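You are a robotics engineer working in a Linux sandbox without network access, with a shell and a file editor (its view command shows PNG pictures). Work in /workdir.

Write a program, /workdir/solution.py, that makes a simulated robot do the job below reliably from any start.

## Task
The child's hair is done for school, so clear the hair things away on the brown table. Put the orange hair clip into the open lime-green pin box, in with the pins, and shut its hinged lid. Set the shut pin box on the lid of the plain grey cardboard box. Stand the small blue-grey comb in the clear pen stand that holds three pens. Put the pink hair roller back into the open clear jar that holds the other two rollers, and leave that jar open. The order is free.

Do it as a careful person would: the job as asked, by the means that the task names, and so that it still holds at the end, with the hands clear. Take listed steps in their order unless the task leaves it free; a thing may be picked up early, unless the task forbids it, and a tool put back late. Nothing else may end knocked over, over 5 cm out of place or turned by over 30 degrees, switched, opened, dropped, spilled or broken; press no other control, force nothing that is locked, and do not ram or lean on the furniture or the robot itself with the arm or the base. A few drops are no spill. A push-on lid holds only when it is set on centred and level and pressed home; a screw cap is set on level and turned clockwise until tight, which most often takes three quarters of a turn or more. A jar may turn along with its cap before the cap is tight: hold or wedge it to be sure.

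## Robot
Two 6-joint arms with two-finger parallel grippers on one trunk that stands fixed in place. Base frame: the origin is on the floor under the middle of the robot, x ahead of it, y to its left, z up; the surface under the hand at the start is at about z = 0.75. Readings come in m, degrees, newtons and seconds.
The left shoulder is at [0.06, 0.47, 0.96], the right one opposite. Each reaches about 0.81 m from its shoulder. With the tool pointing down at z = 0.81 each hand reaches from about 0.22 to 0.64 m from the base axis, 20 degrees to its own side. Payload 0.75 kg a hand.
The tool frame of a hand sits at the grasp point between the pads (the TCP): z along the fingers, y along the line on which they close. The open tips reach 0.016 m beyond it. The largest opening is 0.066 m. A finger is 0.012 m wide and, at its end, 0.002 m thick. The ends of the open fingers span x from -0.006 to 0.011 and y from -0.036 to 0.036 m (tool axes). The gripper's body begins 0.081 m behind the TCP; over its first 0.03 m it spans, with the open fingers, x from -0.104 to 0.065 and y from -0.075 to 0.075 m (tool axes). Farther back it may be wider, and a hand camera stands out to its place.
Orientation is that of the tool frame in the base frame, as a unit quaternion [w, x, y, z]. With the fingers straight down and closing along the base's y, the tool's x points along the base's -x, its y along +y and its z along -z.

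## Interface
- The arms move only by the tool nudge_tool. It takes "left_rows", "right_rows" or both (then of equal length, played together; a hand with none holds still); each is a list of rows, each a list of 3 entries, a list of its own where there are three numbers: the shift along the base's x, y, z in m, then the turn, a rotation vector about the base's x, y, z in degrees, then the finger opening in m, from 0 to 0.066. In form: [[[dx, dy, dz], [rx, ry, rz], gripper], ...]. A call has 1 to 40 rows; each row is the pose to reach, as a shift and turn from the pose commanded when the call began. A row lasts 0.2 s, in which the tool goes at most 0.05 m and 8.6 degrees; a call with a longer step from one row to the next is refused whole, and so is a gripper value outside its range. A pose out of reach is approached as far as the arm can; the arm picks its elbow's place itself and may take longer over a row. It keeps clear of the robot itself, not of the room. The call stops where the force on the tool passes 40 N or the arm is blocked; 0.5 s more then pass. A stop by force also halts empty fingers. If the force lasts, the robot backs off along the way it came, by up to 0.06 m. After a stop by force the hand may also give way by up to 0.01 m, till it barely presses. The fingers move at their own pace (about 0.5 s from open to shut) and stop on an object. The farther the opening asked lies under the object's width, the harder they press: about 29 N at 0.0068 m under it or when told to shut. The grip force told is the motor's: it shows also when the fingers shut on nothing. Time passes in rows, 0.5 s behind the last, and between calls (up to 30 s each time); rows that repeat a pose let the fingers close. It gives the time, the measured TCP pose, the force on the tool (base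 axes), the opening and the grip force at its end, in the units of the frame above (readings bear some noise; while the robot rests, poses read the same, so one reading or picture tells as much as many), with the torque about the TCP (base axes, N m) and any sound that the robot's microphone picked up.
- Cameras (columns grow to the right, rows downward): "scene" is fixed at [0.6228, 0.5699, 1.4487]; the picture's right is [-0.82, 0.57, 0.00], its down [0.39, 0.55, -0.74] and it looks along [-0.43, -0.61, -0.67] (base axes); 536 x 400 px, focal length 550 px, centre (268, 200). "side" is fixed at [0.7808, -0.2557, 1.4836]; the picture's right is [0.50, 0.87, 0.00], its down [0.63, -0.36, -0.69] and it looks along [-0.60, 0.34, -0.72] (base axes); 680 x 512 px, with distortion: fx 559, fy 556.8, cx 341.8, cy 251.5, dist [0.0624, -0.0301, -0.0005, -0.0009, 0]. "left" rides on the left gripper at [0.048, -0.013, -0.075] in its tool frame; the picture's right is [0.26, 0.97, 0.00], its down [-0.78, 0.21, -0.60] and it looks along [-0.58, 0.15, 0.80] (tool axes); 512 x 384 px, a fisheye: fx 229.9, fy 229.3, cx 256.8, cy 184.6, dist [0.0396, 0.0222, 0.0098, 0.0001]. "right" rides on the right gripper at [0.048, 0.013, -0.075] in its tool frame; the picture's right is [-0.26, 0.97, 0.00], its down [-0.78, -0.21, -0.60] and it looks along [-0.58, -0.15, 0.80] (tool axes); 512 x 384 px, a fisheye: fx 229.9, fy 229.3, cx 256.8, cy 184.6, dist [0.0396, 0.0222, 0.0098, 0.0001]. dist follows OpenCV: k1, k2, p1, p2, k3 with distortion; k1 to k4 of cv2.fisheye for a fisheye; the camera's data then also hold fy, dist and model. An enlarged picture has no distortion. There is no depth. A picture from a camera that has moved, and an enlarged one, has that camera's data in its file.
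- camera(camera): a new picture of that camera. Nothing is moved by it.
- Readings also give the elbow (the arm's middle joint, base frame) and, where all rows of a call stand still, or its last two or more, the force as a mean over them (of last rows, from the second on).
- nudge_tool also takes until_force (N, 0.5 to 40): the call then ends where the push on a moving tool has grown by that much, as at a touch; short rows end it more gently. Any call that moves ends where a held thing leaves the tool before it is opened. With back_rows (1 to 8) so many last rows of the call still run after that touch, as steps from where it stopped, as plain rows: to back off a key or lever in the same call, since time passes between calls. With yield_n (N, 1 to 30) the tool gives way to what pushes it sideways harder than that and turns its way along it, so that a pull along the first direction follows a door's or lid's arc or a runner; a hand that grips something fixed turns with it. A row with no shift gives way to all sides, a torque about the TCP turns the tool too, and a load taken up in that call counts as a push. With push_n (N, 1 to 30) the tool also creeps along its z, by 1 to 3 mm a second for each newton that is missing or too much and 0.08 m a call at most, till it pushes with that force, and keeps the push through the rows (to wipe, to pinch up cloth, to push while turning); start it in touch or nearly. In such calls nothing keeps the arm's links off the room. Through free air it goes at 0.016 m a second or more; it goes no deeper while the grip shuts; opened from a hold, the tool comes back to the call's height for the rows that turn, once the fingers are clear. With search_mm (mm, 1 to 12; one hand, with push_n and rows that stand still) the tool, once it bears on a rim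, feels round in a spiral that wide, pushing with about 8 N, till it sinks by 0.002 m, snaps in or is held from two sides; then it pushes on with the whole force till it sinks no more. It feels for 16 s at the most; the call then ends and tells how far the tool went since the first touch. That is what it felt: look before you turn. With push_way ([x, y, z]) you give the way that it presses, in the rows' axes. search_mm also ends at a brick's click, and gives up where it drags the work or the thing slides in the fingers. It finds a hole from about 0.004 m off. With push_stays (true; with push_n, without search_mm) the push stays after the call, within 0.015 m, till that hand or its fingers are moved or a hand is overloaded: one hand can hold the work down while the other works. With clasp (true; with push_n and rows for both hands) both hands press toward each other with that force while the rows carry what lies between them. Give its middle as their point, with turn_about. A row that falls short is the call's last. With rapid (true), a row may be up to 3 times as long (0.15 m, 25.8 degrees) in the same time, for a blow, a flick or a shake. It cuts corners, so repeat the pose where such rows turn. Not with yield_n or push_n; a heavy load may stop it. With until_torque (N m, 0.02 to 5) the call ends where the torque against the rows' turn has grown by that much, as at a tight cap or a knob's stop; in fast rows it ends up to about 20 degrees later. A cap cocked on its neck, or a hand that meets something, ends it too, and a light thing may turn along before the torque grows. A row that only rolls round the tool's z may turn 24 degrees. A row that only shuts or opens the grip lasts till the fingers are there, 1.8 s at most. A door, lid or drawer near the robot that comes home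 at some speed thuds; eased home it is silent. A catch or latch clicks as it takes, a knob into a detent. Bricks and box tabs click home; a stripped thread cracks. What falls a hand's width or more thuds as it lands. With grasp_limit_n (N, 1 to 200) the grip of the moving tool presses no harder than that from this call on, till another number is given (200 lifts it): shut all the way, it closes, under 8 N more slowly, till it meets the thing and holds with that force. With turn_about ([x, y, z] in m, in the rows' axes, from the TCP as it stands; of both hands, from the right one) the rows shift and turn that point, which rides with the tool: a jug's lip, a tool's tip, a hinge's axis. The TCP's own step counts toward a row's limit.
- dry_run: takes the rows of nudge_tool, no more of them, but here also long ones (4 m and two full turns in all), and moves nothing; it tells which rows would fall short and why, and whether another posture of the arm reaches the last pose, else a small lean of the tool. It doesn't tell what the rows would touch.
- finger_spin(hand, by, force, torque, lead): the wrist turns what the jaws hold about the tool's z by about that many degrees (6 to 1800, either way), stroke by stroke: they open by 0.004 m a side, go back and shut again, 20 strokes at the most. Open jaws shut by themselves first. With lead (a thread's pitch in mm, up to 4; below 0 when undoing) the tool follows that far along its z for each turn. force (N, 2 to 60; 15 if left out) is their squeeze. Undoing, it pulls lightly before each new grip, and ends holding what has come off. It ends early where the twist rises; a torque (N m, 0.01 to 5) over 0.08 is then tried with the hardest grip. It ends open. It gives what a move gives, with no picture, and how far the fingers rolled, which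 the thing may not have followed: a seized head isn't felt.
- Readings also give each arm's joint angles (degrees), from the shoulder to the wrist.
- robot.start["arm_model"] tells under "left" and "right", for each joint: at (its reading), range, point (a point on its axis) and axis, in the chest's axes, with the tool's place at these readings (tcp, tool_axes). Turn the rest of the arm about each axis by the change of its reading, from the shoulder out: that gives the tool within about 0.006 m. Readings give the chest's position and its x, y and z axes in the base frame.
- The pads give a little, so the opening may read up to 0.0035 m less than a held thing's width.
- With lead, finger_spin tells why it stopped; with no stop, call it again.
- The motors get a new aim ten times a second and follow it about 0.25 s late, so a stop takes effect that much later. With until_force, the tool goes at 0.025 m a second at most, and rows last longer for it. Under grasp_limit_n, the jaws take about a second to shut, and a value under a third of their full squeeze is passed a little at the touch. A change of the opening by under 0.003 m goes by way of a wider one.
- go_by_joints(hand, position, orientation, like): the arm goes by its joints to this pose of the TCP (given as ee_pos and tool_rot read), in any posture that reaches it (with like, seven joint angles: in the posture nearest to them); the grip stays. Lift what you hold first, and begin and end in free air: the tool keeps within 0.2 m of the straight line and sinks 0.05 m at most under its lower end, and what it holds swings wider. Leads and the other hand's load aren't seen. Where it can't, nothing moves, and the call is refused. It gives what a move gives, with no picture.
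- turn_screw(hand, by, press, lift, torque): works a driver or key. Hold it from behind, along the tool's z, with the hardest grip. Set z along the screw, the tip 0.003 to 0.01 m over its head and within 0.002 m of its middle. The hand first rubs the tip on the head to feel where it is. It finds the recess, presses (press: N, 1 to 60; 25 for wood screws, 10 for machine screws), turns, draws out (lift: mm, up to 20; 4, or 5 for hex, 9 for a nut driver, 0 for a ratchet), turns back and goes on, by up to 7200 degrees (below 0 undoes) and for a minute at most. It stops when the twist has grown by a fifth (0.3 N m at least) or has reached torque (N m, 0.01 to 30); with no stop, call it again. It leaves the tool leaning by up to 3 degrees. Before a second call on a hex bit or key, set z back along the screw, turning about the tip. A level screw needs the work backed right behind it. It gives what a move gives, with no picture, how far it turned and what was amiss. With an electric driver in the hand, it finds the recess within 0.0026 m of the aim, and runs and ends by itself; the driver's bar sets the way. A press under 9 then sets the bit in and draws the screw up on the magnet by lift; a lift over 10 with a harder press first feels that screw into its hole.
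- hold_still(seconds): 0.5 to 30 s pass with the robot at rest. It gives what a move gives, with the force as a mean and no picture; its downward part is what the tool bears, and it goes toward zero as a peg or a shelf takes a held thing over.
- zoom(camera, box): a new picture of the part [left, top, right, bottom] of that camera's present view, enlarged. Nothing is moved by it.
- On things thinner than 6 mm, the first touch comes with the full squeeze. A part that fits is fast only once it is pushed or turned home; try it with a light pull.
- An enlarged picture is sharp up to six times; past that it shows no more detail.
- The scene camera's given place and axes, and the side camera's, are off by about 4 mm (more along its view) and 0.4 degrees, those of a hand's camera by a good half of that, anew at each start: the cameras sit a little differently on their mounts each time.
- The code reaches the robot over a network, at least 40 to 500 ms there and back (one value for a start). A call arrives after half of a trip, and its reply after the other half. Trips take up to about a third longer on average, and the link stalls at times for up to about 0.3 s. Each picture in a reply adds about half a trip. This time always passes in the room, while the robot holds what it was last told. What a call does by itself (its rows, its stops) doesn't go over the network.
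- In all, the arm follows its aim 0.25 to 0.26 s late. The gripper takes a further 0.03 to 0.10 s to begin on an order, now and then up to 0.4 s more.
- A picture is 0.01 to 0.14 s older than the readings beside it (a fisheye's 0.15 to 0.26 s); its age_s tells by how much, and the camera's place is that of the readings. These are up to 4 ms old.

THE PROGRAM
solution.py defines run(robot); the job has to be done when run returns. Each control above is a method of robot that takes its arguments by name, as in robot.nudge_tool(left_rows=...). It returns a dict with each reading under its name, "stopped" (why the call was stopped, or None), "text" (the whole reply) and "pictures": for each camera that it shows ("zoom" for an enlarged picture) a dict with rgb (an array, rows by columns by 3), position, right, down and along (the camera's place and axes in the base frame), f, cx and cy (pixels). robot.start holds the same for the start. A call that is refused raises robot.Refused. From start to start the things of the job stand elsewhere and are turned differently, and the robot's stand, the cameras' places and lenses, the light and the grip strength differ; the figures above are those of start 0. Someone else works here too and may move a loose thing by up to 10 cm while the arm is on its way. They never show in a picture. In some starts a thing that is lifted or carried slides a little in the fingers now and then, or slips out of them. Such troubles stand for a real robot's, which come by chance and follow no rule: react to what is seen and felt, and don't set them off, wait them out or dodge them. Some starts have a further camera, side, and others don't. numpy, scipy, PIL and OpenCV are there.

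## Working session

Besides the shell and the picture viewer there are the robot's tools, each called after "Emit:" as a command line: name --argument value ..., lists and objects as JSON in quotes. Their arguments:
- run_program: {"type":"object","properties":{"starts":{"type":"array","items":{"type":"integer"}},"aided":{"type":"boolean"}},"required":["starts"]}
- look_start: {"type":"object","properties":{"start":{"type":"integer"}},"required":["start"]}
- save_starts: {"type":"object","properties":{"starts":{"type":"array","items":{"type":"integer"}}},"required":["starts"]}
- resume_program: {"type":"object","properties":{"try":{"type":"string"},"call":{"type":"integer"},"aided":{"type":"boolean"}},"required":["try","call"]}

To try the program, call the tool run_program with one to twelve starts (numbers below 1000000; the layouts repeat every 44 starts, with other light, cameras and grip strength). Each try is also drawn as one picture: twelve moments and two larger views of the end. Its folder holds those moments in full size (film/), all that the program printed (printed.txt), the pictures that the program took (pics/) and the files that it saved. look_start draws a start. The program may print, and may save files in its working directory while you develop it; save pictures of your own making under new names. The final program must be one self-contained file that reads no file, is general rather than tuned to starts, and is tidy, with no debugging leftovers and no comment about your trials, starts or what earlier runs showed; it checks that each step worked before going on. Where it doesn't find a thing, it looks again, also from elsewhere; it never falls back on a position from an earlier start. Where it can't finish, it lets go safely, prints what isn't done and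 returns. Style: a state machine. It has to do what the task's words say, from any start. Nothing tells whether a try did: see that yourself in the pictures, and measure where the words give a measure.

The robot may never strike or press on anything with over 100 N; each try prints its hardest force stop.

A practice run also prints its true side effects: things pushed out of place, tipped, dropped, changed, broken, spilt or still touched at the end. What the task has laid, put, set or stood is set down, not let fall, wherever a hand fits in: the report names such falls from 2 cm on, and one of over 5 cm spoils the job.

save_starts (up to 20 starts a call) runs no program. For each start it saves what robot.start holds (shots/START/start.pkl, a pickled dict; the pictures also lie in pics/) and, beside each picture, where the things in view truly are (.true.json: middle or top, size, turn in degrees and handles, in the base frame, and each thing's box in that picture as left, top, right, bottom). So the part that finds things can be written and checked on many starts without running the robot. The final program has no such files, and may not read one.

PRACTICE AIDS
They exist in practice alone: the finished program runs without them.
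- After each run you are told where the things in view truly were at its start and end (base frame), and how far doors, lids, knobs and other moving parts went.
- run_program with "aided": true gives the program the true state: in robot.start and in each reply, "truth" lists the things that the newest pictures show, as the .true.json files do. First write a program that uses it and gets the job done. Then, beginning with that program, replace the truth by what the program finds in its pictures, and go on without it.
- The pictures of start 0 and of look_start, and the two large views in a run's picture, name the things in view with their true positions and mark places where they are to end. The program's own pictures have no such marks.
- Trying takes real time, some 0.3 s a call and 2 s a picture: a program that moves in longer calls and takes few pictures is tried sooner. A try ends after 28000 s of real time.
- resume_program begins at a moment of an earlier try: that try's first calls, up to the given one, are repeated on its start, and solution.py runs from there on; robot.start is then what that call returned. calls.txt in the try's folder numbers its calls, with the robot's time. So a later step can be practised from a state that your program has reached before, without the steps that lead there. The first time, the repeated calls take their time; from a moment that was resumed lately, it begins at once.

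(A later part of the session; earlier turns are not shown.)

```bash
cd /workdir; sed -n 220,269p src/20_view.py; sed -n 1,40p src/30_arm.py; cat src/40_things.py src/50_sight.py
```

```text
        """Dense alignment; gives the pose, its covariance and how well the grain agrees."""
        window = self._window(view)
        known, trust = self.grain[window], self.weight[window] / (self.weight[window] + 0.3)
        for _ in range(6):
            grain, weight, points = self._flatten(view, texture, window)
            H, pull = self._equations(grain, known, weight * trust, points, [view.pose.p])
            if np.linalg.eigvalsh(H)[0] <= 0:
                return view.pose, None, 0.0
            step = np.linalg.solve(H, pull)
            view = view.at(view.pose.nudged(step))
            if norm(step[:3]) < 2e-4 and norm(step[3:]) < 1e-3:
                break
        w = weight * (trust > 0.2)
        match = (grain * known * w).sum() / np.sqrt((grain * grain * w).sum() * (known * known * w).sum() + 1e-9)
        return view.pose, np.linalg.inv(H), match

    def adjust(self, views, expected, spread):
        """Moves all the cameras, from poses expected with this joint covariance, until their pictures agree."""
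        x, y, width, height = cv2.boundingRect(self.top)
        window, textures = np.s_[y:y + height, x:x + width], [self._texture(view) for view in views]
        top, points = cv2.erode(self.top, np.ones((7, 7), np.uint8))[window], self._cells(window)
        for _ in range(8):
            layers = [self._flatten(view, texture, window)[:2] for view, texture in zip(views, textures)]
            H = np.linalg.inv(spread)
            pull = H @ np.concatenate([view.pose.step_to(pose) for view, pose in zip(views, expected)])
            for (i, (grain, weight)), (j, (known, trust)) in itertools.combinations(enumerate(layers), 2):
                both = np.r_[6 * i:6 * i + 6, 6 * j:6 * j + 6]
                part, tug = self._equations(grain, known, top * weight * trust / (weight + trust + 1e-6), points,
                                            [views[i].pose.p, views[j].pose.p])
                H[np.ix_(both, both)] += part
                pull[both] += tug
            steps = np.linalg.solve(H, pull).reshape(-1, 6)
            for view, step in zip(views, steps):
                view.pose = view.pose.nudged(step)
            if np.abs(steps[:, :3]).max() < 0.0005:
                break

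    def locate(self, view, spread):
        """The camera's true pose and its covariance, or None where the grain doesn't match."""
        texture = self._texture(view)
        best = (None, None, 0.45)
        for widen in (1.5, 2.5, 4):
            found = self._align(view.at(self._search(view, texture, widen * (spread + pose_spread(0.001, 0.3)))), texture)
            if found[2] > best[2]:
                best = found
            if best[2] > 0.6:
                break
        return None if best[0] is None else best[:2]


# ---------------------------------------------------------------- arms

# A hand's frame has the tool's axes and its origin midway between the fingertips.
TIPS = Pose([0.003, 0, 0.016])
FULLY_OPEN, FIRST_TOUCH, SQUEEZE = 0.066, 2, 20
# An upward force that is more than the joints' friction reads while the hand sinks.
BEARING = 9

# A finger by distance from its tip: half its width, and its inner and outer face beyond half the opening.
FINGER = np.array([[0.0, 0.0052, 0.0, 0.0023], [0.01, 0.0083, 0.0007, 0.007], [0.03, 0.0145, 0.002, 0.0165],
                   [0.05, 0.0205, 0.003, 0.025], [0.062, 0.026, 0.003, 0.027], [0.1, 0.026, 0.003, 0.027]])
TIP_OUTLINE = np.array([[0.0109, 0.0166, -0.03], [0.0052, 0.0023, 0], [0.0052, 0, 0], [-0.0045, 0, 0],
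                        [-0.0147, 0.0027, -0.03]])

# How an arm's errors wander while a joint turns by 15 degrees.
DRIFT = np.diag(np.r_[[0.12 * RAD] * 6, [0.0004] * 3, np.zeros(11)] ** 2)

# In an arm with a straighter elbow than this, friction alone reads as a large force while shoulder and elbow turn
# against each other.
STRETCHED = 48 * RAD


def bent(q, least):
    """Joint positions drawn in towards the shoulder until the elbow is bent by at least so much."""
    return q + np.maximum(least - q[..., 2:3], 0) * [0, -0.43, 1, 0, -0.57, 0]


def unstretched(path):
    """The path, continued until the arm is no longer stretched: up by the shoulder, then down by the elbow."""
    last, lack = path[-1], STRETCHED - path[-1, 2]
    if lack <= 0:
        return path
    lifted = last + [0, -0.43 * lack - 0.01, -0.005, 0, 0.43 * lack, 0]
    return np.vstack([path, np.linspace(last, lifted, 5)[1:], np.linspace(lifted, bent(last, STRETCHED), 6)[1:]])


def strain(q):
    """The cost of a stretched arm."""
    return 3 * np.clip((STRETCHED + 8 * RAD - q[..., 2]) / (20 * RAD), 0, None) ** 2

# ---------------------------------------------------------------- the things: their shapes and how they look

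def outline(length, width, radius, z):
    """A level rounded rectangle, centred, its length along x."""
    angles = (np.arange(4)[:, None] + np.linspace(0, 1, 5)).ravel() * np.pi / 2
    corners = np.repeat([[1, 1], [-1, 1], [-1, -1], [1, -1]], 5, 0) * [length / 2 - radius, width / 2 - radius]
    return np.c_[corners + radius * np.c_[np.cos(angles), np.sin(angles)], np.full(20, z)]


def circle(radius, z):
    return outline(2 * radius, 2 * radius, radius, z)


def prism(length, width, radius, low, high):
    return np.vstack([outline(length, width, radius, z) for z in (low, high)])


def walls(solid, spacing=0.004):
    """Points on a prism's walls, closest together under its top."""
    loops = [np.vstack([loop, loop[:1]]) for loop in np.split(solid, 2)]
    run = np.r_[0, np.cumsum(norm(np.diff(loops[1], axis=0)) + 1e-9)]
    low, high = (np.stack([np.interp(np.arange(0, run[-1], spacing), run, c) for c in loop.T], -1) for loop in loops)
    shares = np.linspace(0, 1, 2 + int(norm(high[0] - low[0]) / 0.014))[:, None, None] ** 1.3
    return (high + shares * (low - high)).reshape(-1, 3)


def block(solid, spacing=0.004):
    """Points on a prism's walls and top."""
    top = solid[20:]
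    inner = [walls(np.tile(top.mean(0) + (top - top.mean(0)) * k, (2, 1)), 2 * spacing) for k in (0.7, 0.35)]
    return np.unique(np.vstack([walls(solid, spacing), *inner]), axis=0)


def greenness(view):
    r, g, b = view.relative().transpose(2, 0, 1)
    return np.clip(np.minimum(g - b, 2.5 * (g - r) + 0.3) - 0.12, 0, None) * max(view.wood[1] / 110, 1)


def orangeness(view):
    """Brightness counts too, since orange washes out to a pale yellow in strong light."""
    light, rg, gb = view.cue(View.tones)
    return 2 * np.clip(np.minimum(gb + 0.4 * np.clip(light, -0.3, 0.6) - 0.1, 2 * (rg + 0.3)), 0, 0.5)


def warmth(view):
    r, g, b = view.relative().transpose(2, 0, 1)
    return 0.6 * (2.3 * r - g - b) + 1.5 * view.cue(orangeness)


def blueness(view):
    """White counts against it, since glare is bluer than wood too."""
    light, rg, gb = view.cue(View.tones)
    glare = np.clip(light - 0.3, 0, 1) + np.clip(blur(np.float32(view.rgb[..., 1]), 0.6) - 170, 0, None) / 57
    return 5 * np.clip(np.minimum(-gb, -1.5 * rg), -0.1, 0.5) - glare


def deep_blue(view):
    _, rg, gb = view.cue(View.tones)
    return (gb < -0.2) & (rg < -0.19)


def pinkness(view):
    """Pale pink only: a deep or dark pink doesn't count."""
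    light, rg, gb = view.cue(View.tones)
    return 0.5 * light + 4 * np.clip(np.min([0.5 * light, 0.05 - gb, gb + 0.45, 0.1 - rg, 2 * (rg + 0.35)], 0), 0, 0.25)


def paleness(view):
    light, rg, _ = view.cue(View.tones)
    return light + 2 * np.clip(-rg, 0, 0.3)


def brightness(view):
    return view.cue(View.tones)[0]


def haze(view):
    light, rg, _ = view.cue(View.tones)
    return light + 8 * np.clip(-rg, -0.1, 0.25)


class Shape:
    """A thing's model, with its origin under its middle.

    The cue is high on the thing and low around it. Solids are convex and known by their silhouettes; rims are
    level loops, with the sign of the cue's step from outside to inside; a lid is solids that swing on the hinge.
    The body is points on its surface.
    It looks the same after a turn by 1 / turns of a circle; 0 stands for a round thing.
    """

    def __init__(self, cue, solids=(), rims=(), body=None, turns=2, lid=()):
        self.cue, self.solids, self.rims, self.turns, self.lid = cue, list(solids), list(rims), turns, lid
        self.points = walls(solids[0]) if body is None else body
        self.girth = np.ptp(self.points[:, :2], axis=0).min() / 2

    def parts(self, angle):
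        return self.solids + [swung(part, angle) for part in self.lid] + [rim for rim, _ in self.rims]

    def body(self, angle=0.0):
        return np.vstack([self.points, swung(LID_BODY, angle)]) if self.lid else self.points


def swung(points, angle):
    """Points of the pin box's lid, given from its hinge, with the lid open by the angle."""
    return Pose(HINGE, turn(0, -angle)).apply(points)


HINGE = np.array([0, 0.030, 0.02])
BOX_HEIGHT, BOX_FLOOR, SHUT_HEIGHT, AJAR = 0.02, 0.004, 0.0267, 5 * RAD
BOX = prism(0.0625, 0.0557, 0.0078, 0, BOX_HEIGHT)
LID = prism(0.064, 0.057, 0.0078, 0.001, 0.0067) - [0, 0.0306, 0]
TAB = prism(0.018, 0.007, 0.0005, 0.001, 0.0035) - [0, 0.061, 0]
BARREL = prism(0.04, 0.004, 0.0005, -0.002, 0.002)
LID_BODY = np.vstack([block(LID), walls(TAB, 0.002), grid([-0.005, 0, 0.005], [-0.06], [-0.006, -0.002])])
CLIP_JAW = np.array([[x, side * y, z] for side in (1, -1)
                     for x, y, z in ((-0.0245, 0.0066, 0.012), (0, 0.0066, 0.0075), (0.025, 0.0055, 0.0025))])
COMB_LENGTH, COMB_WIDTH, COMB_THICKNESS = 0.0977, 0.0288, 0.003
GREY_BOX_HEIGHT = 0.063
ROLLER_RADIUS, ROLLER_HEIGHT = 0.011, 0.06
ROLLER = prism(0.022, 0.022, ROLLER_RADIUS, 0, ROLLER_HEIGHT)
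RING = [(circle(0.0114, ROLLER_HEIGHT), 1), (circle(0.008, ROLLER_HEIGHT), -1)]
JAR_HEIGHT, JAR_FLOOR = 0.089, 0.004
STAND_SIDE, STAND_HEIGHT, STAND_FLOOR = 0.0687, 0.077, 0.003
DIVIDERS = [prism(0.002, 0.064, 0, STAND_FLOOR, 0.07) + [0.003, 0, 0],
            prism(0.035, 0.002, 0, STAND_FLOOR, 0.07) + [-0.0145, 0.0155, 0]]

# The red, the orange and the lilac pen: how well a colour fits, and from what height up it has that colour.
PEN_LENGTH, PEN_RADIUS = 0.133, 0.0042
PEN_COLOURS = ((lambda rg, gb: 2 * np.minimum(rg - 0.3, 1 - 4 * gb), 0.088),
               (lambda rg, gb: 5 * np.minimum(rg + 0.05, gb), 0.088),
               (lambda rg, gb: 14 * np.min([-gb - 0.05, rg - gb + 0.04, 0.1 - rg], 0), 0.0))

SHAPES = {
    "pin box": Shape(greenness, [BOX], turns=1, lid=[LID, TAB, BARREL],
                     body=np.vstack([walls(BOX), walls(prism(0.0575, 0.051, 0.0055, 0.01, BOX_HEIGHT), 0.003)])),
    "clip": Shape(warmth, [np.vstack([outline(0.05, 0.0115, 0.0005, 0), CLIP_JAW])], turns=1,
                  body=walls(prism(0.05, 0.012, 0.0005, 0, 0.008), 0.003)),
    "comb": Shape(blueness, [prism(COMB_LENGTH, COMB_WIDTH, 0.001, 0, COMB_THICKNESS)]),
    "grey box": Shape(paleness, rims=[(outline(0.092, 0.072, 0.001, GREY_BOX_HEIGHT), 1)],
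                      body=block(prism(0.092, 0.072, 0.001, 0, GREY_BOX_HEIGHT), 0.008)),
    "roller": Shape(pinkness, [ROLLER], turns=0, body=walls(ROLLER, 0.003)),
    "lying roller": Shape(pinkness, rims=[(outline(ROLLER_HEIGHT, 0.024, 0.001, ROLLER_RADIUS), 1)], body=ROLLER),
    "ring": Shape(brightness, rims=RING, turns=0, body=walls(ROLLER, 0.003)),
    "other ring": Shape(brightness, rims=[(rim * [1, 1, 0], sign) for rim, sign in RING], turns=0, body=ROLLER),
    "jar": Shape(haze, [np.vstack([circle(0.0335, 0), circle(0.0325, 0.088)])], turns=0,
                 body=np.vstack([walls(prism(0.067, 0.067, 0.0335, 0, JAR_HEIGHT), 0.008),
                                 walls(prism(0.061, 0.061, 0.0305, 0.08, JAR_HEIGHT), 0.003)])),
    "stand": Shape(haze, [prism(STAND_SIDE, STAND_SIDE, 0.003, 0, STAND_HEIGHT)], turns=4,
                   body=np.vstack([walls(prism(STAND_SIDE, STAND_SIDE, 0.003, 0, STAND_HEIGHT), 0.008),
                                   walls(prism(0.0637, 0.0637, 0.001, 0.075, STAND_HEIGHT), 0.003)])),
    "dividers": Shape(haze, DIVIDERS, turns=1, body=np.vstack([walls(d, 0.003) for d in DIVIDERS])),
}


# ---------------------------------------------------------------- finding things in pictures

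Sighting = namedtuple("Sighting", "pose angle quality")


def on_table(shift, twist):
    """The ways, one a row, in which a standing thing's pose may be off."""
    return np.array([[shift, 0, 0, 0, 0, 0], [0, shift, 0, 0, 0, 0], [0, 0, 0, 0, 0, twist]])


def pivoting(thing, pivot, shifts, turns):
    """The ways in which a thing may be off: shifted along the pivot's axes, or turned about them by some degrees."""
    spins = pivot.R.T * np.array(turns)[:, None] * RAD
    return np.vstack([np.c_[pivot.R.T * np.array(shifts)[:, None], 0 * spins],
                      np.c_[np.cross(spins, thing.p - pivot.p), spins]])


def edge_probes(view, shape, parts):
    """Points along the edges that the view shows: two corners each, the share between them, and a sign."""
    probes, first = [], 0
    signs = [1] * (len(parts) - len(shape.rims)) + [sign for _, sign in shape.rims]
    pixels = [np.float32(view.project(part)) for part in parts]
    rings = [cv2.convexHull(px, returnPoints=False).ravel() for px in pixels]
    for index, (part, px, ring, sign) in enumerate(zip(parts, pixels, rings, signs)):
        ends = np.roll(ring, -1)
        run = np.r_[0, np.cumsum(norm(px[ends] - px[ring]) + 1e-3)]
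        count = max(int(norm(np.ptp(part, axis=0)) / 0.0013), 32)
        at = np.interp((np.arange(count) + 0.5) / count * run[-1], run, np.arange(len(run)))
        a, b, share = ring[at.astype(int)], ends[at.astype(int)], at % 1
        free, spots = np.ones(count, bool), px[a] + share[:, None] * (px[b] - px[a])
        for other in (pixels[k][rings[k]] for k in range(len(parts)) if shape.lid and k != index):
            outward = unit(np.roll(other, -1, 0) - other)[:, ::-1] * [1, -1]
            free[1:] &= ((spots[1:, None] - other) * outward).sum(-1).max(1) > 1
        probes.append(np.c_[first + a, first + b, share, np.full(count, sign)][free])
        first += len(part)
    a, b, share, sign = np.vstack(probes).T
    return a.astype(int), b.astype(int), share[:, None], sign[:, None]


def edge_profiles(view, shape, parts, moved, reach, width):
    """How edge-like the picture is across each probe, and how far each of the moved models shifts the probe."""
    a, b, share, sign = edge_probes(view, shape, parts)
    corners = np.vstack(parts)
    along = unit(corners[b] - corners[a])
    points = corners[a] + share * (corners[b] - corners[a])
    px = view.project(points)
    tangent = unit(view.project(points + 1e-4 * along) - px)
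    normal = tangent[:, ::-1] * [1, -1]
    scale = view.f[0] / np.median(norm(points - view.pose.p))
    span, sigma = int(2 * reach * scale) + 12, max(2 * width * scale, 1.2)
    across = px[:, None] + normal[:, None] * np.arange(-span, span + 1)[:, None] / 2
    lines = [np.float32(np.clip(across + k * tangent[:, None], -1e4, 1e4)) for k in (-1.3, 0, 1.3)]
    values = np.mean([cv2.remap(view.cue(shape.cue), line, None, cv2.INTER_LINEAR) for line in lines], 0)
    shown = cv2.remap(view.cue(View.shown), lines[1], None, cv2.INTER_NEAREST)
    step = -np.gradient(gaussian_filter1d(values, sigma, axis=1), axis=1) * 2.5 * sigma * sign
    shown = minimum_filter1d(shown, 2 * int(sigma) + 3, axis=1)
    response = np.where(step > 0, 1, 0.3) * step / (np.abs(step) + 0.4) * shown
    shifts = ((view.project(moved[:, a] + share * (moved[:, b] - moved[:, a])) - px) * normal).sum(-1) * 2
    return response, shown[:, span], shifts, min(scale / 1500, 1)


def fit(views, shape, pose, modes, angle=0.0, sweep=0.0):
    """The pose near the given one, within about two of each mode, at which the model's edges meet the pictures'."""
    random = np.random.default_rng(0)
    count, at = len(modes) + 1, np.zeros(len(modes) + 1)

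    def placed(x):
        return [pose.nudged(x[:-1] @ modes).apply(part) for part in shape.parts(angle + x[-1] * sweep)]

    quality, scale = 0.0, 1.0
    while True:
        parts = placed(at)
        moved = np.array([np.vstack(placed(at + 0.01 * e)) for e in np.eye(count)])
        reach = 100 * scale * norm(norm(moved - np.vstack(parts)).T).max()
        looks = [edge_profiles(v, shape, parts, moved, 2.5 * reach, 0.15 * reach) for v in views]
        seen = max(sum(weight * shown.sum() for _, shown, _, weight in looks),
                   0.5 * sum(weight * len(shown) for _, shown, _, weight in looks))

        def rate(steps):
            total = 0
            for response, _, shifts, weight in looks:
                rows, columns = response.shape
                index = np.clip(100 * np.float32(steps) @ np.float32(shifts) + columns / 2, 0, columns - 1)
                total = total + weight * response[np.arange(rows), index.astype(np.int32)].sum(1)
            return total / seen - 0.002 * ((at + steps) ** 2).sum(1)

        steps = np.vstack([np.zeros(count), random.uniform(-2, 2, (250 * count, count)) * scale])
        for keep, spread in ((12, 0.3), (6, 0.12), (3, 0.05)):
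            steps = steps[np.argsort(-rate(steps))[:keep]]
            steps = np.vstack([steps, np.repeat(steps, 300 // keep, 0) + random.normal(size=(300, count)) * spread * scale])
        rating = rate(steps)
        at, quality = at + steps[np.argsort(-rating)[:8]].mean(0), rating.max()
        if reach < 0.002:
            return Sighting(pose.nudged(at[:-1] @ modes), angle + at[-1] * sweep, quality)
        scale *= 0.3


def peaks(scores, count, apart):
    """Row and column of the highest scores that lie so many cells apart."""
    scores = scores.copy()
    for _ in range(count):
        i, j = np.unravel_index(scores.argmax(), scores.shape)
        cv2.circle(scores, (int(j), int(i)), apart, -1, -1)
        yield i, j


def candidates(views, shape, count, near, span, z=TABLE):
    """The likeliest standing poses of a thing, from matching its outlines to the pictures laid on their levels."""
    cell = 0.001 if shape.rims is RING else 0.002
    xs, ys = (np.arange(a, b, cell) for a, b in zip(near[:2] - span - 0.012, near[:2] + span + 0.012))
    loops = shape.rims + [(solid[:20] * [1, 1, 0] + level * UP, 1) for solid in shape.solids
                          for level in {0, round(solid[20:, 2].mean(), 3)}]
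    layers = []
    for loop, _ in loops:
        points = grid(xs, ys, [z + loop[0, 2]]).reshape(len(xs), len(ys), 3)
        slopes, seen = 0, 0.5
        for view in views:
            shown = cv2.erode(view.sample(view.cue(View.shown), points), np.ones((5, 5)))
            step = np.array(np.gradient(blur(view.sample(view.cue(shape.cue), points), 0.8))) * 3
            slopes, seen = slopes + shown * step / (np.hypot(*step) + 0.4), seen + shown
        layers.append(np.float32(slopes / np.sqrt(seen * np.maximum(seen, 0.5 + 0.6 * len(views)))))
    half = int(max(norm(loop[:, :2]).max() for loop, _ in loops) / cell) + 4
    yaws = np.arange(0, 2 * np.pi / max(shape.turns, 2), 7.5 * RAD) if shape.turns else [0.0]
    scores = np.zeros((len(yaws), len(xs), len(ys)), np.float32)
    for score, yaw in zip(scores, yaws):
        for layer, (loop, sign) in zip(layers, loops):
            corners = ((loop @ turn(2, yaw).T)[:, 1::-1] / cell + half) * 16
            inside = cv2.fillConvexPoly(np.zeros((2 * half + 1,) * 2, np.uint8), np.int32(corners), 255, cv2.LINE_8, 4)
            kernels = np.float32(np.gradient(blur(np.float32(inside), 0.8)))
            kernels *= sign / np.hypot(*kernels).sum() / len(loops)
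            score += sum(cv2.filter2D(g, -1, k, borderType=cv2.BORDER_CONSTANT) for g, k in zip(layer, kernels))
    return [Sighting(standing(xs[i], ys[j], yaws[scores[:, i, j].argmax()], z), 0.0, float(scores[:, i, j].max()))
            for i, j in peaks(scores.max(0), count, max(int(0.012 / cell), half // 2))]


def strength(views, cue, points):
    """How strongly the views that show each of a 2-d array of points agree on the cue there."""
    shown = np.array([view.sample(view.cue(View.shown), points) for view in views])
    values = np.array([view.sample(view.cue(cue), points) for view in views])
    return (np.clip(values, 0, 0.5) * shown).sum(0) / np.maximum(shown.sum(0), min(len(views), 2))


def find_pens(views, stand):
    """The pens in the stand, as pairs of ends in its frame: thin leaning lines that end in a cap of their colour."""
    cell, half = 0.0015, 50
    across, levels = cell * np.arange(-half, half + 1), np.linspace(0.03, 0.108, 14)
    steps = np.round(4.8 * turn(2, np.arange(8) * np.pi / 8)[:, :2, 0]).astype(int)
    votes = np.zeros((len(levels), len(across), len(across), len(PEN_COLOURS)), np.float32)
    for layer, level in zip(votes, levels):
        points, seen = stand.apply(grid(across, across, [level])).reshape(len(across), -1, 3), 0.2
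        for view in views:
            light, rg, gb = (blur(view.sample(c, points), 0.8) for c in view.cue(View.tones))
            colour = np.dstack([light, 3 * rg, 3 * gb])
            ridge = np.sqrt(np.max([((colour - np.roll(colour, s, (0, 1))) * (colour - np.roll(colour, -s, (0, 1))))
                                    .sum(-1).clip(0) for s in steps], 0))
            like = np.dstack([ridge / (ridge + 0.3) * (np.clip(likeness(rg, gb), 0, 1) if level > start else 1)
                              for likeness, start in PEN_COLOURS])
            weight = view.sample(view.cue(View.shown), points) * min(view.f[0] / norm(view.pose.p - stand.p) / 1000, 1)
            layer += weight[..., None] * np.log(0.1 + like)
            seen = seen + weight[..., None]
        layer[:] = blur(np.exp((layer - 0.4) / seen), 0.8) * (3 if level > 0.088 else 1)

    def crossing(level):
        return ends[:, :2] + (level - STAND_FLOOR) / (levels[-1] - STAND_FLOOR) * (ends[:, 2:] - ends[:, :2])

    ends, pens = grid(*[np.arange(-0.029, 0.03, 0.003)] * 2, *[np.arange(-0.06, 0.061, 0.002)] * 2), []
    ends = ends[np.abs(crossing(STAND_HEIGHT)).max(-1) < STAND_SIDE / 2 - 0.003]
    scores = sum(layer[tuple(np.int32(np.round(crossing(level) / cell + half)).T)] for layer, level in zip(votes, levels))
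    for score in scores.T:
        foot, top = (np.r_[crossing(z)[score > 0.97 * score.max()].mean(0), z] for z in (STAND_FLOOR, levels[-1]))
        pens.append((foot, foot + PEN_LENGTH * unit(top - foot)))
    return pens
```

```bash
cd /workdir; cat src/60_plan.py
```

```text
# ---------------------------------------------------------------- choosing grasps and places

# The hand behind its fingers: the rail, the camera, the housing opposite it and the wrist, as low and high corners.
HAND_BOXES = np.array([[[-0.031, -0.077, -0.119], [0.028, 0.077, -0.088]], [[0, -0.03, -0.125], [0.062, 0.03, -0.086]],
                       [[-0.118, -0.025, -0.16], [0, 0.025, -0.103]], [[-0.038, -0.035, -0.29], [0.032, 0.035, -0.119]]])
HAND_CORNERS = np.vstack([grid(*box.T) for box in HAND_BOXES])
# The robot's base plate and shoulders, with the margin that it keeps from them.
ROBOT_BODY = np.vstack([grid(np.arange(0.06, 0.18, 0.028), np.arange(-0.55, 0.56, 0.02), [0.79, 0.83, 0.868]),
                        grid([0.185], np.arange(-0.55, 0.56, 0.01), [0.79, 0.81, 0.833]),
                        grid([0.125], np.outer([1, -1], np.arange(0.41, 0.54, 0.02)).ravel(), np.arange(0.89, 1.05, 0.02))])
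RISE, STAND_OFF = 0.03 * UP, 0.055
SLANTS = np.vstack([np.zeros(3), 0.6 * turn(2, np.arange(8) * np.pi / 4)[:, :, 0]])

# Hand poses in a thing's frame, each with a cost, the opening to come with, and the thing's width between the pads.
Grasps = namedtuple("Grasps", "hands costs openings widths")
# Poses for a thing, each with a cost and the shift to where its way in begins, and how far the fingers may open there.
Places = namedtuple("Places", "poses costs rises play")
# A way to handle a thing, with the state that sets about it.
Plan = namedtuple("Plan", "cost state arm place rise grasp opening width", defaults=[None] * 7)
NO_PLAN = Plan(np.inf)


def hand_gap(hands, opening, points):
    """How far each hand pose stays from the points and, but for its fingertips, from the table."""
    p, R = hands.p.reshape(-1, 3), hands.R.reshape(-1, 3, 3)
    half = np.broadcast_to(np.float32(opening) / 2, len(p))
    gaps = np.minimum((R[:, 2] @ HAND_CORNERS.T).min(1), 0.017 - half * np.abs(R[:, 2, 1])) + p[:, 2] - TABLE
    for part in (np.s_[i:i + 24] for i in range(0, len(p), 24)):
        middles = p[part] - 0.13 * R[part, :, 2]
        near = points[(np.abs(points - middles.mean(0)) < 0.18 + np.ptp(middles, axis=0)).all(1)]
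        if len(near):
            axes = np.float32(R[part].transpose(2, 0, 1))
            x, y, z = axes @ np.float32(near.T) - (axes * np.float32(p[part])).sum(-1, keepdims=True)
            y, back = np.abs(y), np.clip(-z, 0, 0.058)
            out = y - half[part, None]
            beside = 0.95 * (np.abs(x) - 0.0052 - 0.335 * back + 0.2 * np.maximum(out, 0))
            across = np.maximum(0.05 * back - out, 0.9 * (out - 0.0023 - 0.455 * back))
            gap = np.maximum(np.maximum(beside, across), np.maximum(z, -0.1 - z))
            for low, high in np.float32(HAND_BOXES):
                gap = np.minimum(gap, np.maximum(np.maximum(np.maximum(low[0] - x, x - high[0]), y - high[1]),
                                                 np.maximum(low[2] - z, z - high[2])))
            gaps[part] = np.minimum(gaps[part], gap.min(1))
    return gaps.reshape(hands.p.shape[:-1])


def gap_cost(gap):
    return np.where(gap > 0, 6 * np.clip(1 - gap / 0.009, 0, 1) ** 2 + 0.5 * np.clip(1 - gap / 0.025, 0, 1), np.inf)


def lowering_cost(hands, rises, openings, points):
    """The cost of how near the hands come to the points on their way in to these poses."""
    rises, openings = np.broadcast_to(rises, hands.p.shape), np.broadcast_to(openings, len(hands))
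    keys = np.round(np.c_[hands.p * 2000, hands.R.reshape(-1, 9) * 50, rises * 200, openings * 200])
    _, first, same = np.unique(keys, axis=0, return_index=True, return_inverse=True)
    hands, rises, openings, gaps = hands[first], rises[first], openings[first], np.ones(len(first))
    for share in np.linspace(0, 1, 2 + int(norm(rises).max() / 0.02)) ** 1.5:
        left = gaps > 0
        gaps[left] = np.minimum(gaps[left], hand_gap(hands[left].shifted(share * rises[left]), openings[left], points))
    return gap_cost(gaps)[same.ravel()]


def reach_cost(arm, hands, rises=RISE):
    """The cost of how near the arm comes to its limits, and of how poorly its camera sees the table."""
    low, high = arm.joints_for(hands), arm.joints_for(hands.shifted(rises))
    slack = np.where(np.abs(high - low).max(-1) < 1, np.minimum(arm.slack(low), arm.slack(high)), -1)
    view = np.arccos(np.clip(-hands.R[..., 2, :] @ arm.mount.R[:, 2], -1, 1))
    return np.where(slack > 0, 2 * np.clip(1 - slack / (14 * RAD), 0, 1) ** 2 + strain(low) + 0.3 * view ** 4, np.inf)


def pinches(spots, pitches, rolls=(0,)):
    """Hand poses and their costs; a spot is where the lowest fingertip corner's level is met, and a heading."""
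    index, flip, pitch, roll = grid(range(len(spots)), [0, np.pi], np.array(pitches) * RAD, np.array(rolls) * RAD).T
    spots = np.array(spots, float)[index.astype(int)]
    R = turn(2, spots[:, 3] + flip) @ turn(0, roll) @ turn(1, pitch) @ DOWNWARD
    lift = 0.0052 * np.abs(np.sin(pitch)) + 0.012 * np.abs(np.sin(roll))
    return Pose(spots[:, :3] + lift[:, None] * UP, R), 0.5 * pitch ** 2 + (roll / (11 * RAD)) ** 2


def grasps_of(name, seen):
    """The ways to take a thing as it stands or lies."""
    pose, pitches = seen.pose, range(-50, 51, 5)

    def spot(x, y, z, heading=0.0):
        return [*pose.apply(np.array([[x, y, z]]))[0], pose.yaw + heading]

    if name == "comb":
        ends = [spot(side * (COMB_LENGTH / 2 - 0.011), 0, 0) for side in (1, -1)]
        (hands, costs), opening, width = pinches(ends, pitches), 0.048, COMB_WIDTH
    elif name == "clip":
        # Across its middle, or else by its ends with the fingertips level.
        middle = [*spot(-0.001, 0, 0.005)[:2], pose.apply(SHAPES[name].body())[:, 2].min() + 0.001]
        hands, costs = pinches([middle + [pose.yaw], middle + [pose.yaw + np.pi / 2]], pitches, range(-12, 13, 4))
        by_ends = np.abs(hands.R[:, :, 1] @ pose.R[:, 0]) > 0.5
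        costs += by_ends * np.where(np.abs(hands.R[:, 2, 1]) < RAD, 2, 1000)
        opening, width = np.where(by_ends, [[FULLY_OPEN], [0.05]], [[0.028], [0.012]])
    elif name == "roller" and upright(pose):
        top = pose.apply(ROLLER[np.argsort(pose.apply(ROLLER)[:, 2])[20:]]).mean(0) - 0.01 * UP
        spots = [[*top, heading] for heading in np.arange(12) * np.pi / 12]
        (hands, costs), opening, width = pinches(spots, range(-42, 43, 6)), 0.044, 2 * ROLLER_RADIUS
    elif name == "roller":
        ends = [[*spot(0, 0, z)[:2], spot(0, 0, z)[2] - 0.006, np.arctan2(pose.R[1, 2], pose.R[0, 2])]
                for z in (0.01, ROLLER_HEIGHT - 0.01)]
        (hands, costs), opening, width = pinches(ends, pitches), 0.044, 2 * ROLLER_RADIUS
    elif seen.angle < 10 * RAD:
        beside_tab = [spot(side * x, 0.0007, z) for side in (1, -1) for x, z in ((0.01, 0.005), (0.015, 0.008), (0.02, 0.011))]
        (hands, costs), opening, width = pinches(beside_tab, pitches), FULLY_OPEN, 0.059
        costs += ((pose.inv() @ hands).p[:, 0] / 0.015) ** 4 / 3
    else:
        # The open box is taken by a wall, with the pads upright: a twist as they close would toss the pins.
        sides = [spot(side * 0.03, y, 0.011, np.pi / 2) for side in (1, -1) for y in (-0.014, -0.005)]
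        front = [spot(x, -0.0267, 0.011) for x in (-0.015, 0, 0.015)]
        (hands, costs), opening, width = pinches(sides + front, range(-54, 55, 3)), 0.018, 0.0025
    useful = costs < 100
    return Grasps((pose.inv() @ hands)[useful], *(each[useful] for each in np.broadcast_arrays(costs, opening, width)))


def picking_costs(arm, grasps, pose, points):
    hands = pose @ grasps.hands
    costs = grasps.costs + reach_cost(arm, hands)
    able = np.isfinite(costs)
    if able.any():
        costs[able] += lowering_cost(hands[able], RISE, grasps.openings[able], points)
    return costs


def placing_costs(arm, grasps, places, points, wanted=True):
    """The cost of each place, one a column, for each wanted grasp."""
    hands = places.poses[None] @ grasps.hands[:, None]
    costs = np.where(np.reshape(wanted, (-1, 1)), places.costs + reach_cost(arm, hands, places.rises), np.inf)
    g, p = np.nonzero(np.isfinite(costs))
    if len(g):
        costs[g, p] += lowering_cost(hands[g, p], places.rises[p], grasps.widths[g] + places.play, points)
    return costs


def room(poses, body, points, way=UP):
    """How far a thing stays from the points on its way in to each pose, all of them at one height."""
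    above = points[points[:, 2] > poses[0].apply(body)[:, 2].min()]
    flat = np.eye(3) - np.outer(way, way)
    return cKDTree(above @ flat).query(poses.apply(body) @ flat)[0].min(-1)


def varied(poses, costs, rises, play, turns=Pose()[None]):
    """Each of the poses in each of the thing's own equivalent turns."""
    a, b = grid(np.flatnonzero(np.isfinite(costs)), range(len(turns))).astype(int).T
    return Places(poses[a] @ turns[b], costs[a], np.broadcast_to(rises, poses.p.shape)[a], play)


def about(middle, *rotations):
    """Every combination of the rotations, as turns about the middle point."""
    R = np.array([np.linalg.multi_dot([np.eye(3), *combination]) for combination in itertools.product(*rotations)])
    return Pose(middle, R) @ Pose(-np.array(middle))


HALF_TURNS = [turn(axis, [0, np.pi]) for axis in range(3)]
ROLLER_TURNS = about([0, 0, ROLLER_HEIGHT / 2], turn(2, np.arange(24) * np.pi / 12), HALF_TURNS[0])


def places_in_jar(jar, points):
    """Beside the other rollers: in where there is most room, then a little towards the middle for the fingers."""
    spots = grid(*[np.arange(-0.02, 0.0201, 0.001)] * 2)
    spots = spots[norm(spots) < 0.02]
    gaps = room(jar @ standing(*spots.T, z=JAR_FLOOR), circle(ROLLER_RADIUS, 0), points)
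    entry = spots[gaps.argmax()]
    inwards, fall = grid([0, 0.002], np.arange(0.002, 0.024, 0.003)).T
    poses = jar @ standing(*(entry - inwards[:, None] * unit(entry)).T, z=JAR_FLOOR + fall)
    rises = (jar @ standing(*entry, z=JAR_HEIGHT + 0.02)).p - poses.p
    return varied(poses, (fall / 0.014) ** 2 + 7 * (fall > 0.018) + (inwards / 0.003) ** 2, rises, 0.004, ROLLER_TURNS)


def places_in_stand(stand, points):
    """Upright or leaning a little; room counts most at the rim, since lower down the pens and walls guide it."""
    points = points[norm(points - stand.p - 0.07 * UP) < 0.1]
    edge = np.linspace([COMB_LENGTH / 2, -COMB_WIDTH / 2, 0], [COMB_LENGTH / 2, COMB_WIDTH / 2, 0], 11)
    middle = COMB_THICKNESS / 2 * UP
    spots = grid(np.arange(-0.029, 0.0291, 0.001), np.arange(-0.018, 0.0181, 0.003))
    found = []
    for yaw, lean, height in grid(np.arange(24) * np.pi / 12, [0, 10 * RAD], [0.002, 0.011, 0.019]):
        tilted = Pose(R=turn(1, lean + np.pi / 2)) @ Pose(-edge[5] - middle)
        poses = stand @ standing(0, 0, yaw, STAND_FLOOR + height) @ standing(*spots.T, z=0) @ tilted
        way = -poses.R[0, :, 0]
        deep, high = (room(poses, edge + middle, points[points[:, 2] > TABLE + level], way) - COMB_THICKNESS / 2
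                      for level in (0, 0.055))
        costs = gap_cost(np.minimum(high, deep + 0.005)) + 0.1 * gap_cost(deep) + (height / 0.019) ** 2
        found.append((costs.min(), poses.p[costs.argmin()], poses.R[0], way * (STAND_HEIGHT + 0.015 - height)))
    costs, p, R, rises = map(np.array, zip(*found))
    costs[costs > costs.min() + 5] = np.inf
    return varied(Pose(p, R), costs, rises, 0.008, about(middle, HALF_TURNS[0], HALF_TURNS[2]))


def places_in_box(box, clip, points):
    lying = Pose([0, 0, 0.006], turn(2, -clip.yaw) @ clip.R) @ Pose([0, 0, -0.006])
    y, yaw, tip, roll = grid([-0.005, 0], np.arange(-45, 46, 15) * RAD, [-0.2, 0, 0.2], [-0.25, 0, 0.25]).T
    height = BOX_FLOOR + 0.008 + 0.02 * np.abs(tip) + 0.008 * np.abs(roll)
    poses = box @ standing(0, y, yaw, height) @ Pose(R=turn(1, tip) @ turn(0, roll)) @ lying
    costs = 0.5 * gap_cost(room(poses, SHAPES["clip"].body(), points) - 0.001) + (tip / 0.2) ** 2 + (roll / 0.35) ** 2
    return varied(poses, costs, RISE, 0.007, about([0, 0, 0], HALF_TURNS[2]))


def places_on_grey_box(grey_box):
    yaw = np.arange(24) * np.pi / 12
    return varied(grey_box @ standing(0, 0, yaw, GREY_BOX_HEIGHT), 0.4 * np.sin(2 * yaw) ** 2, RISE, 0.007)


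def sway_cost(arm, start, end, grasp):
    """The cost of how far a load that could spill tips half way between these joint positions."""
    tilt = np.arccos(np.clip((arm.true_pose((start + end) / 2).R[..., 2, :] * grasp.R[..., 2, :]).sum(-1), -1, 1))
    return np.where(tilt < 35 * RAD, (tilt / (12 * RAD)) ** 2, np.inf)


def best_plan(arms, grasps, pose, places, pick_points, place_points, spills):
    """The cheapest way for one arm to take the thing from its pose to one of the places."""
    plans = []
    for arm in arms:
        picking = picking_costs(arm, grasps, pose, pick_points)
        costs = picking[:, None] + placing_costs(arm, grasps, places, place_points, picking < picking.min() + 5)
        g, p = np.nonzero(np.isfinite(costs))
        if len(g):
            start, end = (arm.joints_for(at @ grasps.hands[g]) for at in (pose, places.poses[p]))
            costs = costs[g, p] + 0.15 * np.abs(end - start).max(-1) ** 2
            if spills:
                costs += sway_cost(arm, start, end, grasps.hands[g])
            g, p = g[costs.argmin()], p[costs.argmin()]
            plans.append(Plan(costs.min(), "pick", arm, places.poses[p], places.rises[p],
                              grasps.hands[g], grasps.openings[g], grasps.widths[g]))
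    return min(plans, key=lambda plan: plan.cost, default=NO_PLAN)


def cost_by_pose(arms, hands, costs, poses):
    """For a thing at each of the poses, the least cost over the arms and over the hand poses in its frame."""
    least = np.full(len(poses), np.inf)
    for arm, cost in zip(arms, costs):
        for index in np.argsort(cost)[:30]:
            if np.isfinite(cost[index]):
                least = np.minimum(least, cost[index] + reach_cost(arm, poses @ hands[index]))
    return least


def lid_sweep(angle):
    """A fingertip's way, in the pin box's frame, from behind the open lid round the hinge to the shut lid's top."""
    angles = (angle + 24 * RAD) * (1 - np.linspace(0, 1, 91) ** 1.3)
    return HINGE + turn(0, -angles) @ [0, -0.047, SHUT_HEIGHT - BOX_HEIGHT]


def plan_shutting(arms, box, points):
    """The cheapest arm and hand orientation to swing the lid shut with; the plan's place is where it sets out."""
    sweep = box.pose.apply(lid_sweep(box.angle))
    hands, costs = pinches([[0, 0, 0, box.pose.yaw + k * np.pi / 6] for k in range(6)], range(-45, 46, 15), (-12, 0, 12))
    start = Pose(sweep[0], hands.R)
    costs = 0.5 * costs + lowering_cost(start, RISE, 0, np.vstack([points, box.pose.apply(SHAPES["pin box"].body(box.angle))]))
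    costs += sum(gap_cost(hand_gap(Pose(tip, hands.R), 0, points)) for tip in sweep[[40, 65, 90]])
    costs += 3 * np.clip(hands.R[:, :, 2] @ box.pose.R[:, 1], 0, 1) ** 2
    plans = []
    for arm in arms:
        path = arm.joints_for(Pose(sweep[:, None], hands.R))
        total = costs + np.max([reach_cost(arm, Pose(tip, hands.R)) for tip in sweep[::18]], 0)
        total[np.ptp(path, axis=0).max(-1) > 1.2] = np.inf
        plans.append(Plan(total.min(), "shut", arm, start[total.argmin()], RISE))
    return min(plans, key=lambda plan: plan.cost)


def plan_dragging(arms, name, seen, shifts, points):
    """The cheapest way to slide a thing under the closed fingertips, by one of the shifts, to where it can be taken."""
    pose, body, grasps = seen.pose, SHAPES[name].body(), grasps_of(name, seen)
    gaps = [room(pose.shifted(share * shifts), body, points[points[:, 2] < TABLE + 0.039]) for share in np.linspace(0, 1, 5)]
    shifts = shifts[np.min(gaps, 0) > np.minimum(gaps[0] - 0.002, 0.006)]
    onward = [30 * norm(shift) + min(picking_costs(arm, grasps, pose.shifted(shift), points).min() for arm in arms)
              for shift in shifts]
    top = pose.p + body[:, 2].max() * UP
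    hands, costs = pinches([[*top, k * np.pi / 6] for k in range(6)], range(-60, 61, 10))
    plans, rises = [], -STAND_OFF * hands.R[:, :, 2]
    for index, arm in itertools.product(np.argsort(onward)[:6], arms):
        total = costs + np.max([reach_cost(arm, at, rises) + lowering_cost(at, rises, 0, points)
                                for at in (hands.shifted(share * shifts[index]) for share in (0, 0.5, 1))], 0)
        plans.append(Plan(total.min() + onward[index], "drag", arm, pose.shifted(shifts[index]),
                          rises[total.argmin()], pose.inv() @ hands[total.argmin()]))
    return min(plans, key=lambda plan: plan.cost, default=NO_PLAN)


def vantage(arm, target, distance, heading, points):
    """A hand pose that looks down at the target, as steeply as the arm can, with its cost."""
    tilt, further = grid(np.arange(0, 51, 10) * RAD, [0, 0.03, 0.06]).T
    R = turn(2, np.arctan2(*(target - arm.shoulder)[1::-1])) @ turn(1, -tilt) @ turn(2, heading) @ DOWNWARD
    hands = Pose(target + 0.015 * R[..., 0] - (distance + further)[:, None] * R[..., 2], R)
    joints = arm.joints_for(hands)
    able = (arm.slack(joints) > 2 * RAD) & (hand_gap(hands, FULLY_OPEN, points) > 0.025)
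    costs = np.where(able, tilt ** 2 + 5 * further + strain(joints), np.inf)
    return costs.min(), hands[costs.argmin()]


def clearance(hands, opening, load, points):
    """How far each hand pose keeps the hand and its load from the points and from the table."""
    carried = hands.apply(load)
    near = points[((points > carried.min((0, 1)) - 0.04) & (points < carried.max((0, 1)) + 0.04)).all(1)]
    gaps = cKDTree(np.vstack([near, [0, 0, 0]])).query(carried)[0]
    return np.minimum(np.minimum(gaps, carried[..., 2] - TABLE).min(-1), hand_gap(hands, opening, points))


def route(arm, goal, load, points, pace):
    """Joint positions up, across and down to the goal, no higher than it takes to keep the hand and its load clear."""
    def gaps(path):
        return clearance(arm.true_pose(path), arm.opening, load, points)

    def leeway(q, slant):
        return np.minimum(gaps(arm.raised(q, 0.06, slant)), 0.014).mean() - 0.001 * norm(slant)

    ends, best = (arm.q, arm.joints_for(goal)), (0.004, None)
    slants = [SLANTS[0] if leeway(q, SLANTS[0]) > 0.013 else max(SLANTS, key=lambda slant: leeway(q, slant)) for q in ends]
    for level in TABLE + np.arange(0, 0.31, 0.025):
        up, down = (unstretched(arm.raised(q, max(level - pose.p[2], 0), slant))
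                    for q, pose, slant in zip(ends, (arm.pose, goal), slants))
        count = 2 * int(np.abs((down[-1] - up[-1]) * [1, 1, 1, 0.7, 0.7, 0.6]).max() / pace) + 3
        across = np.linspace(up[-1], down[-1], count)
        gap = gaps(across).min()
        if gap > best[0] and all(leg.min() > min(0.003, leg[0] - 0.001) for leg in (gaps(up), gaps(down))):
            best = gap, np.vstack([up[1:], across[::2], down[::-1]])
            if gap > 0.022:
                break
    if best[1] is None or arm.slack(ends[1]) < -2 * RAD:
        raise Trouble(f"the {arm.name} arm finds no clear way")
    return best[1]
```

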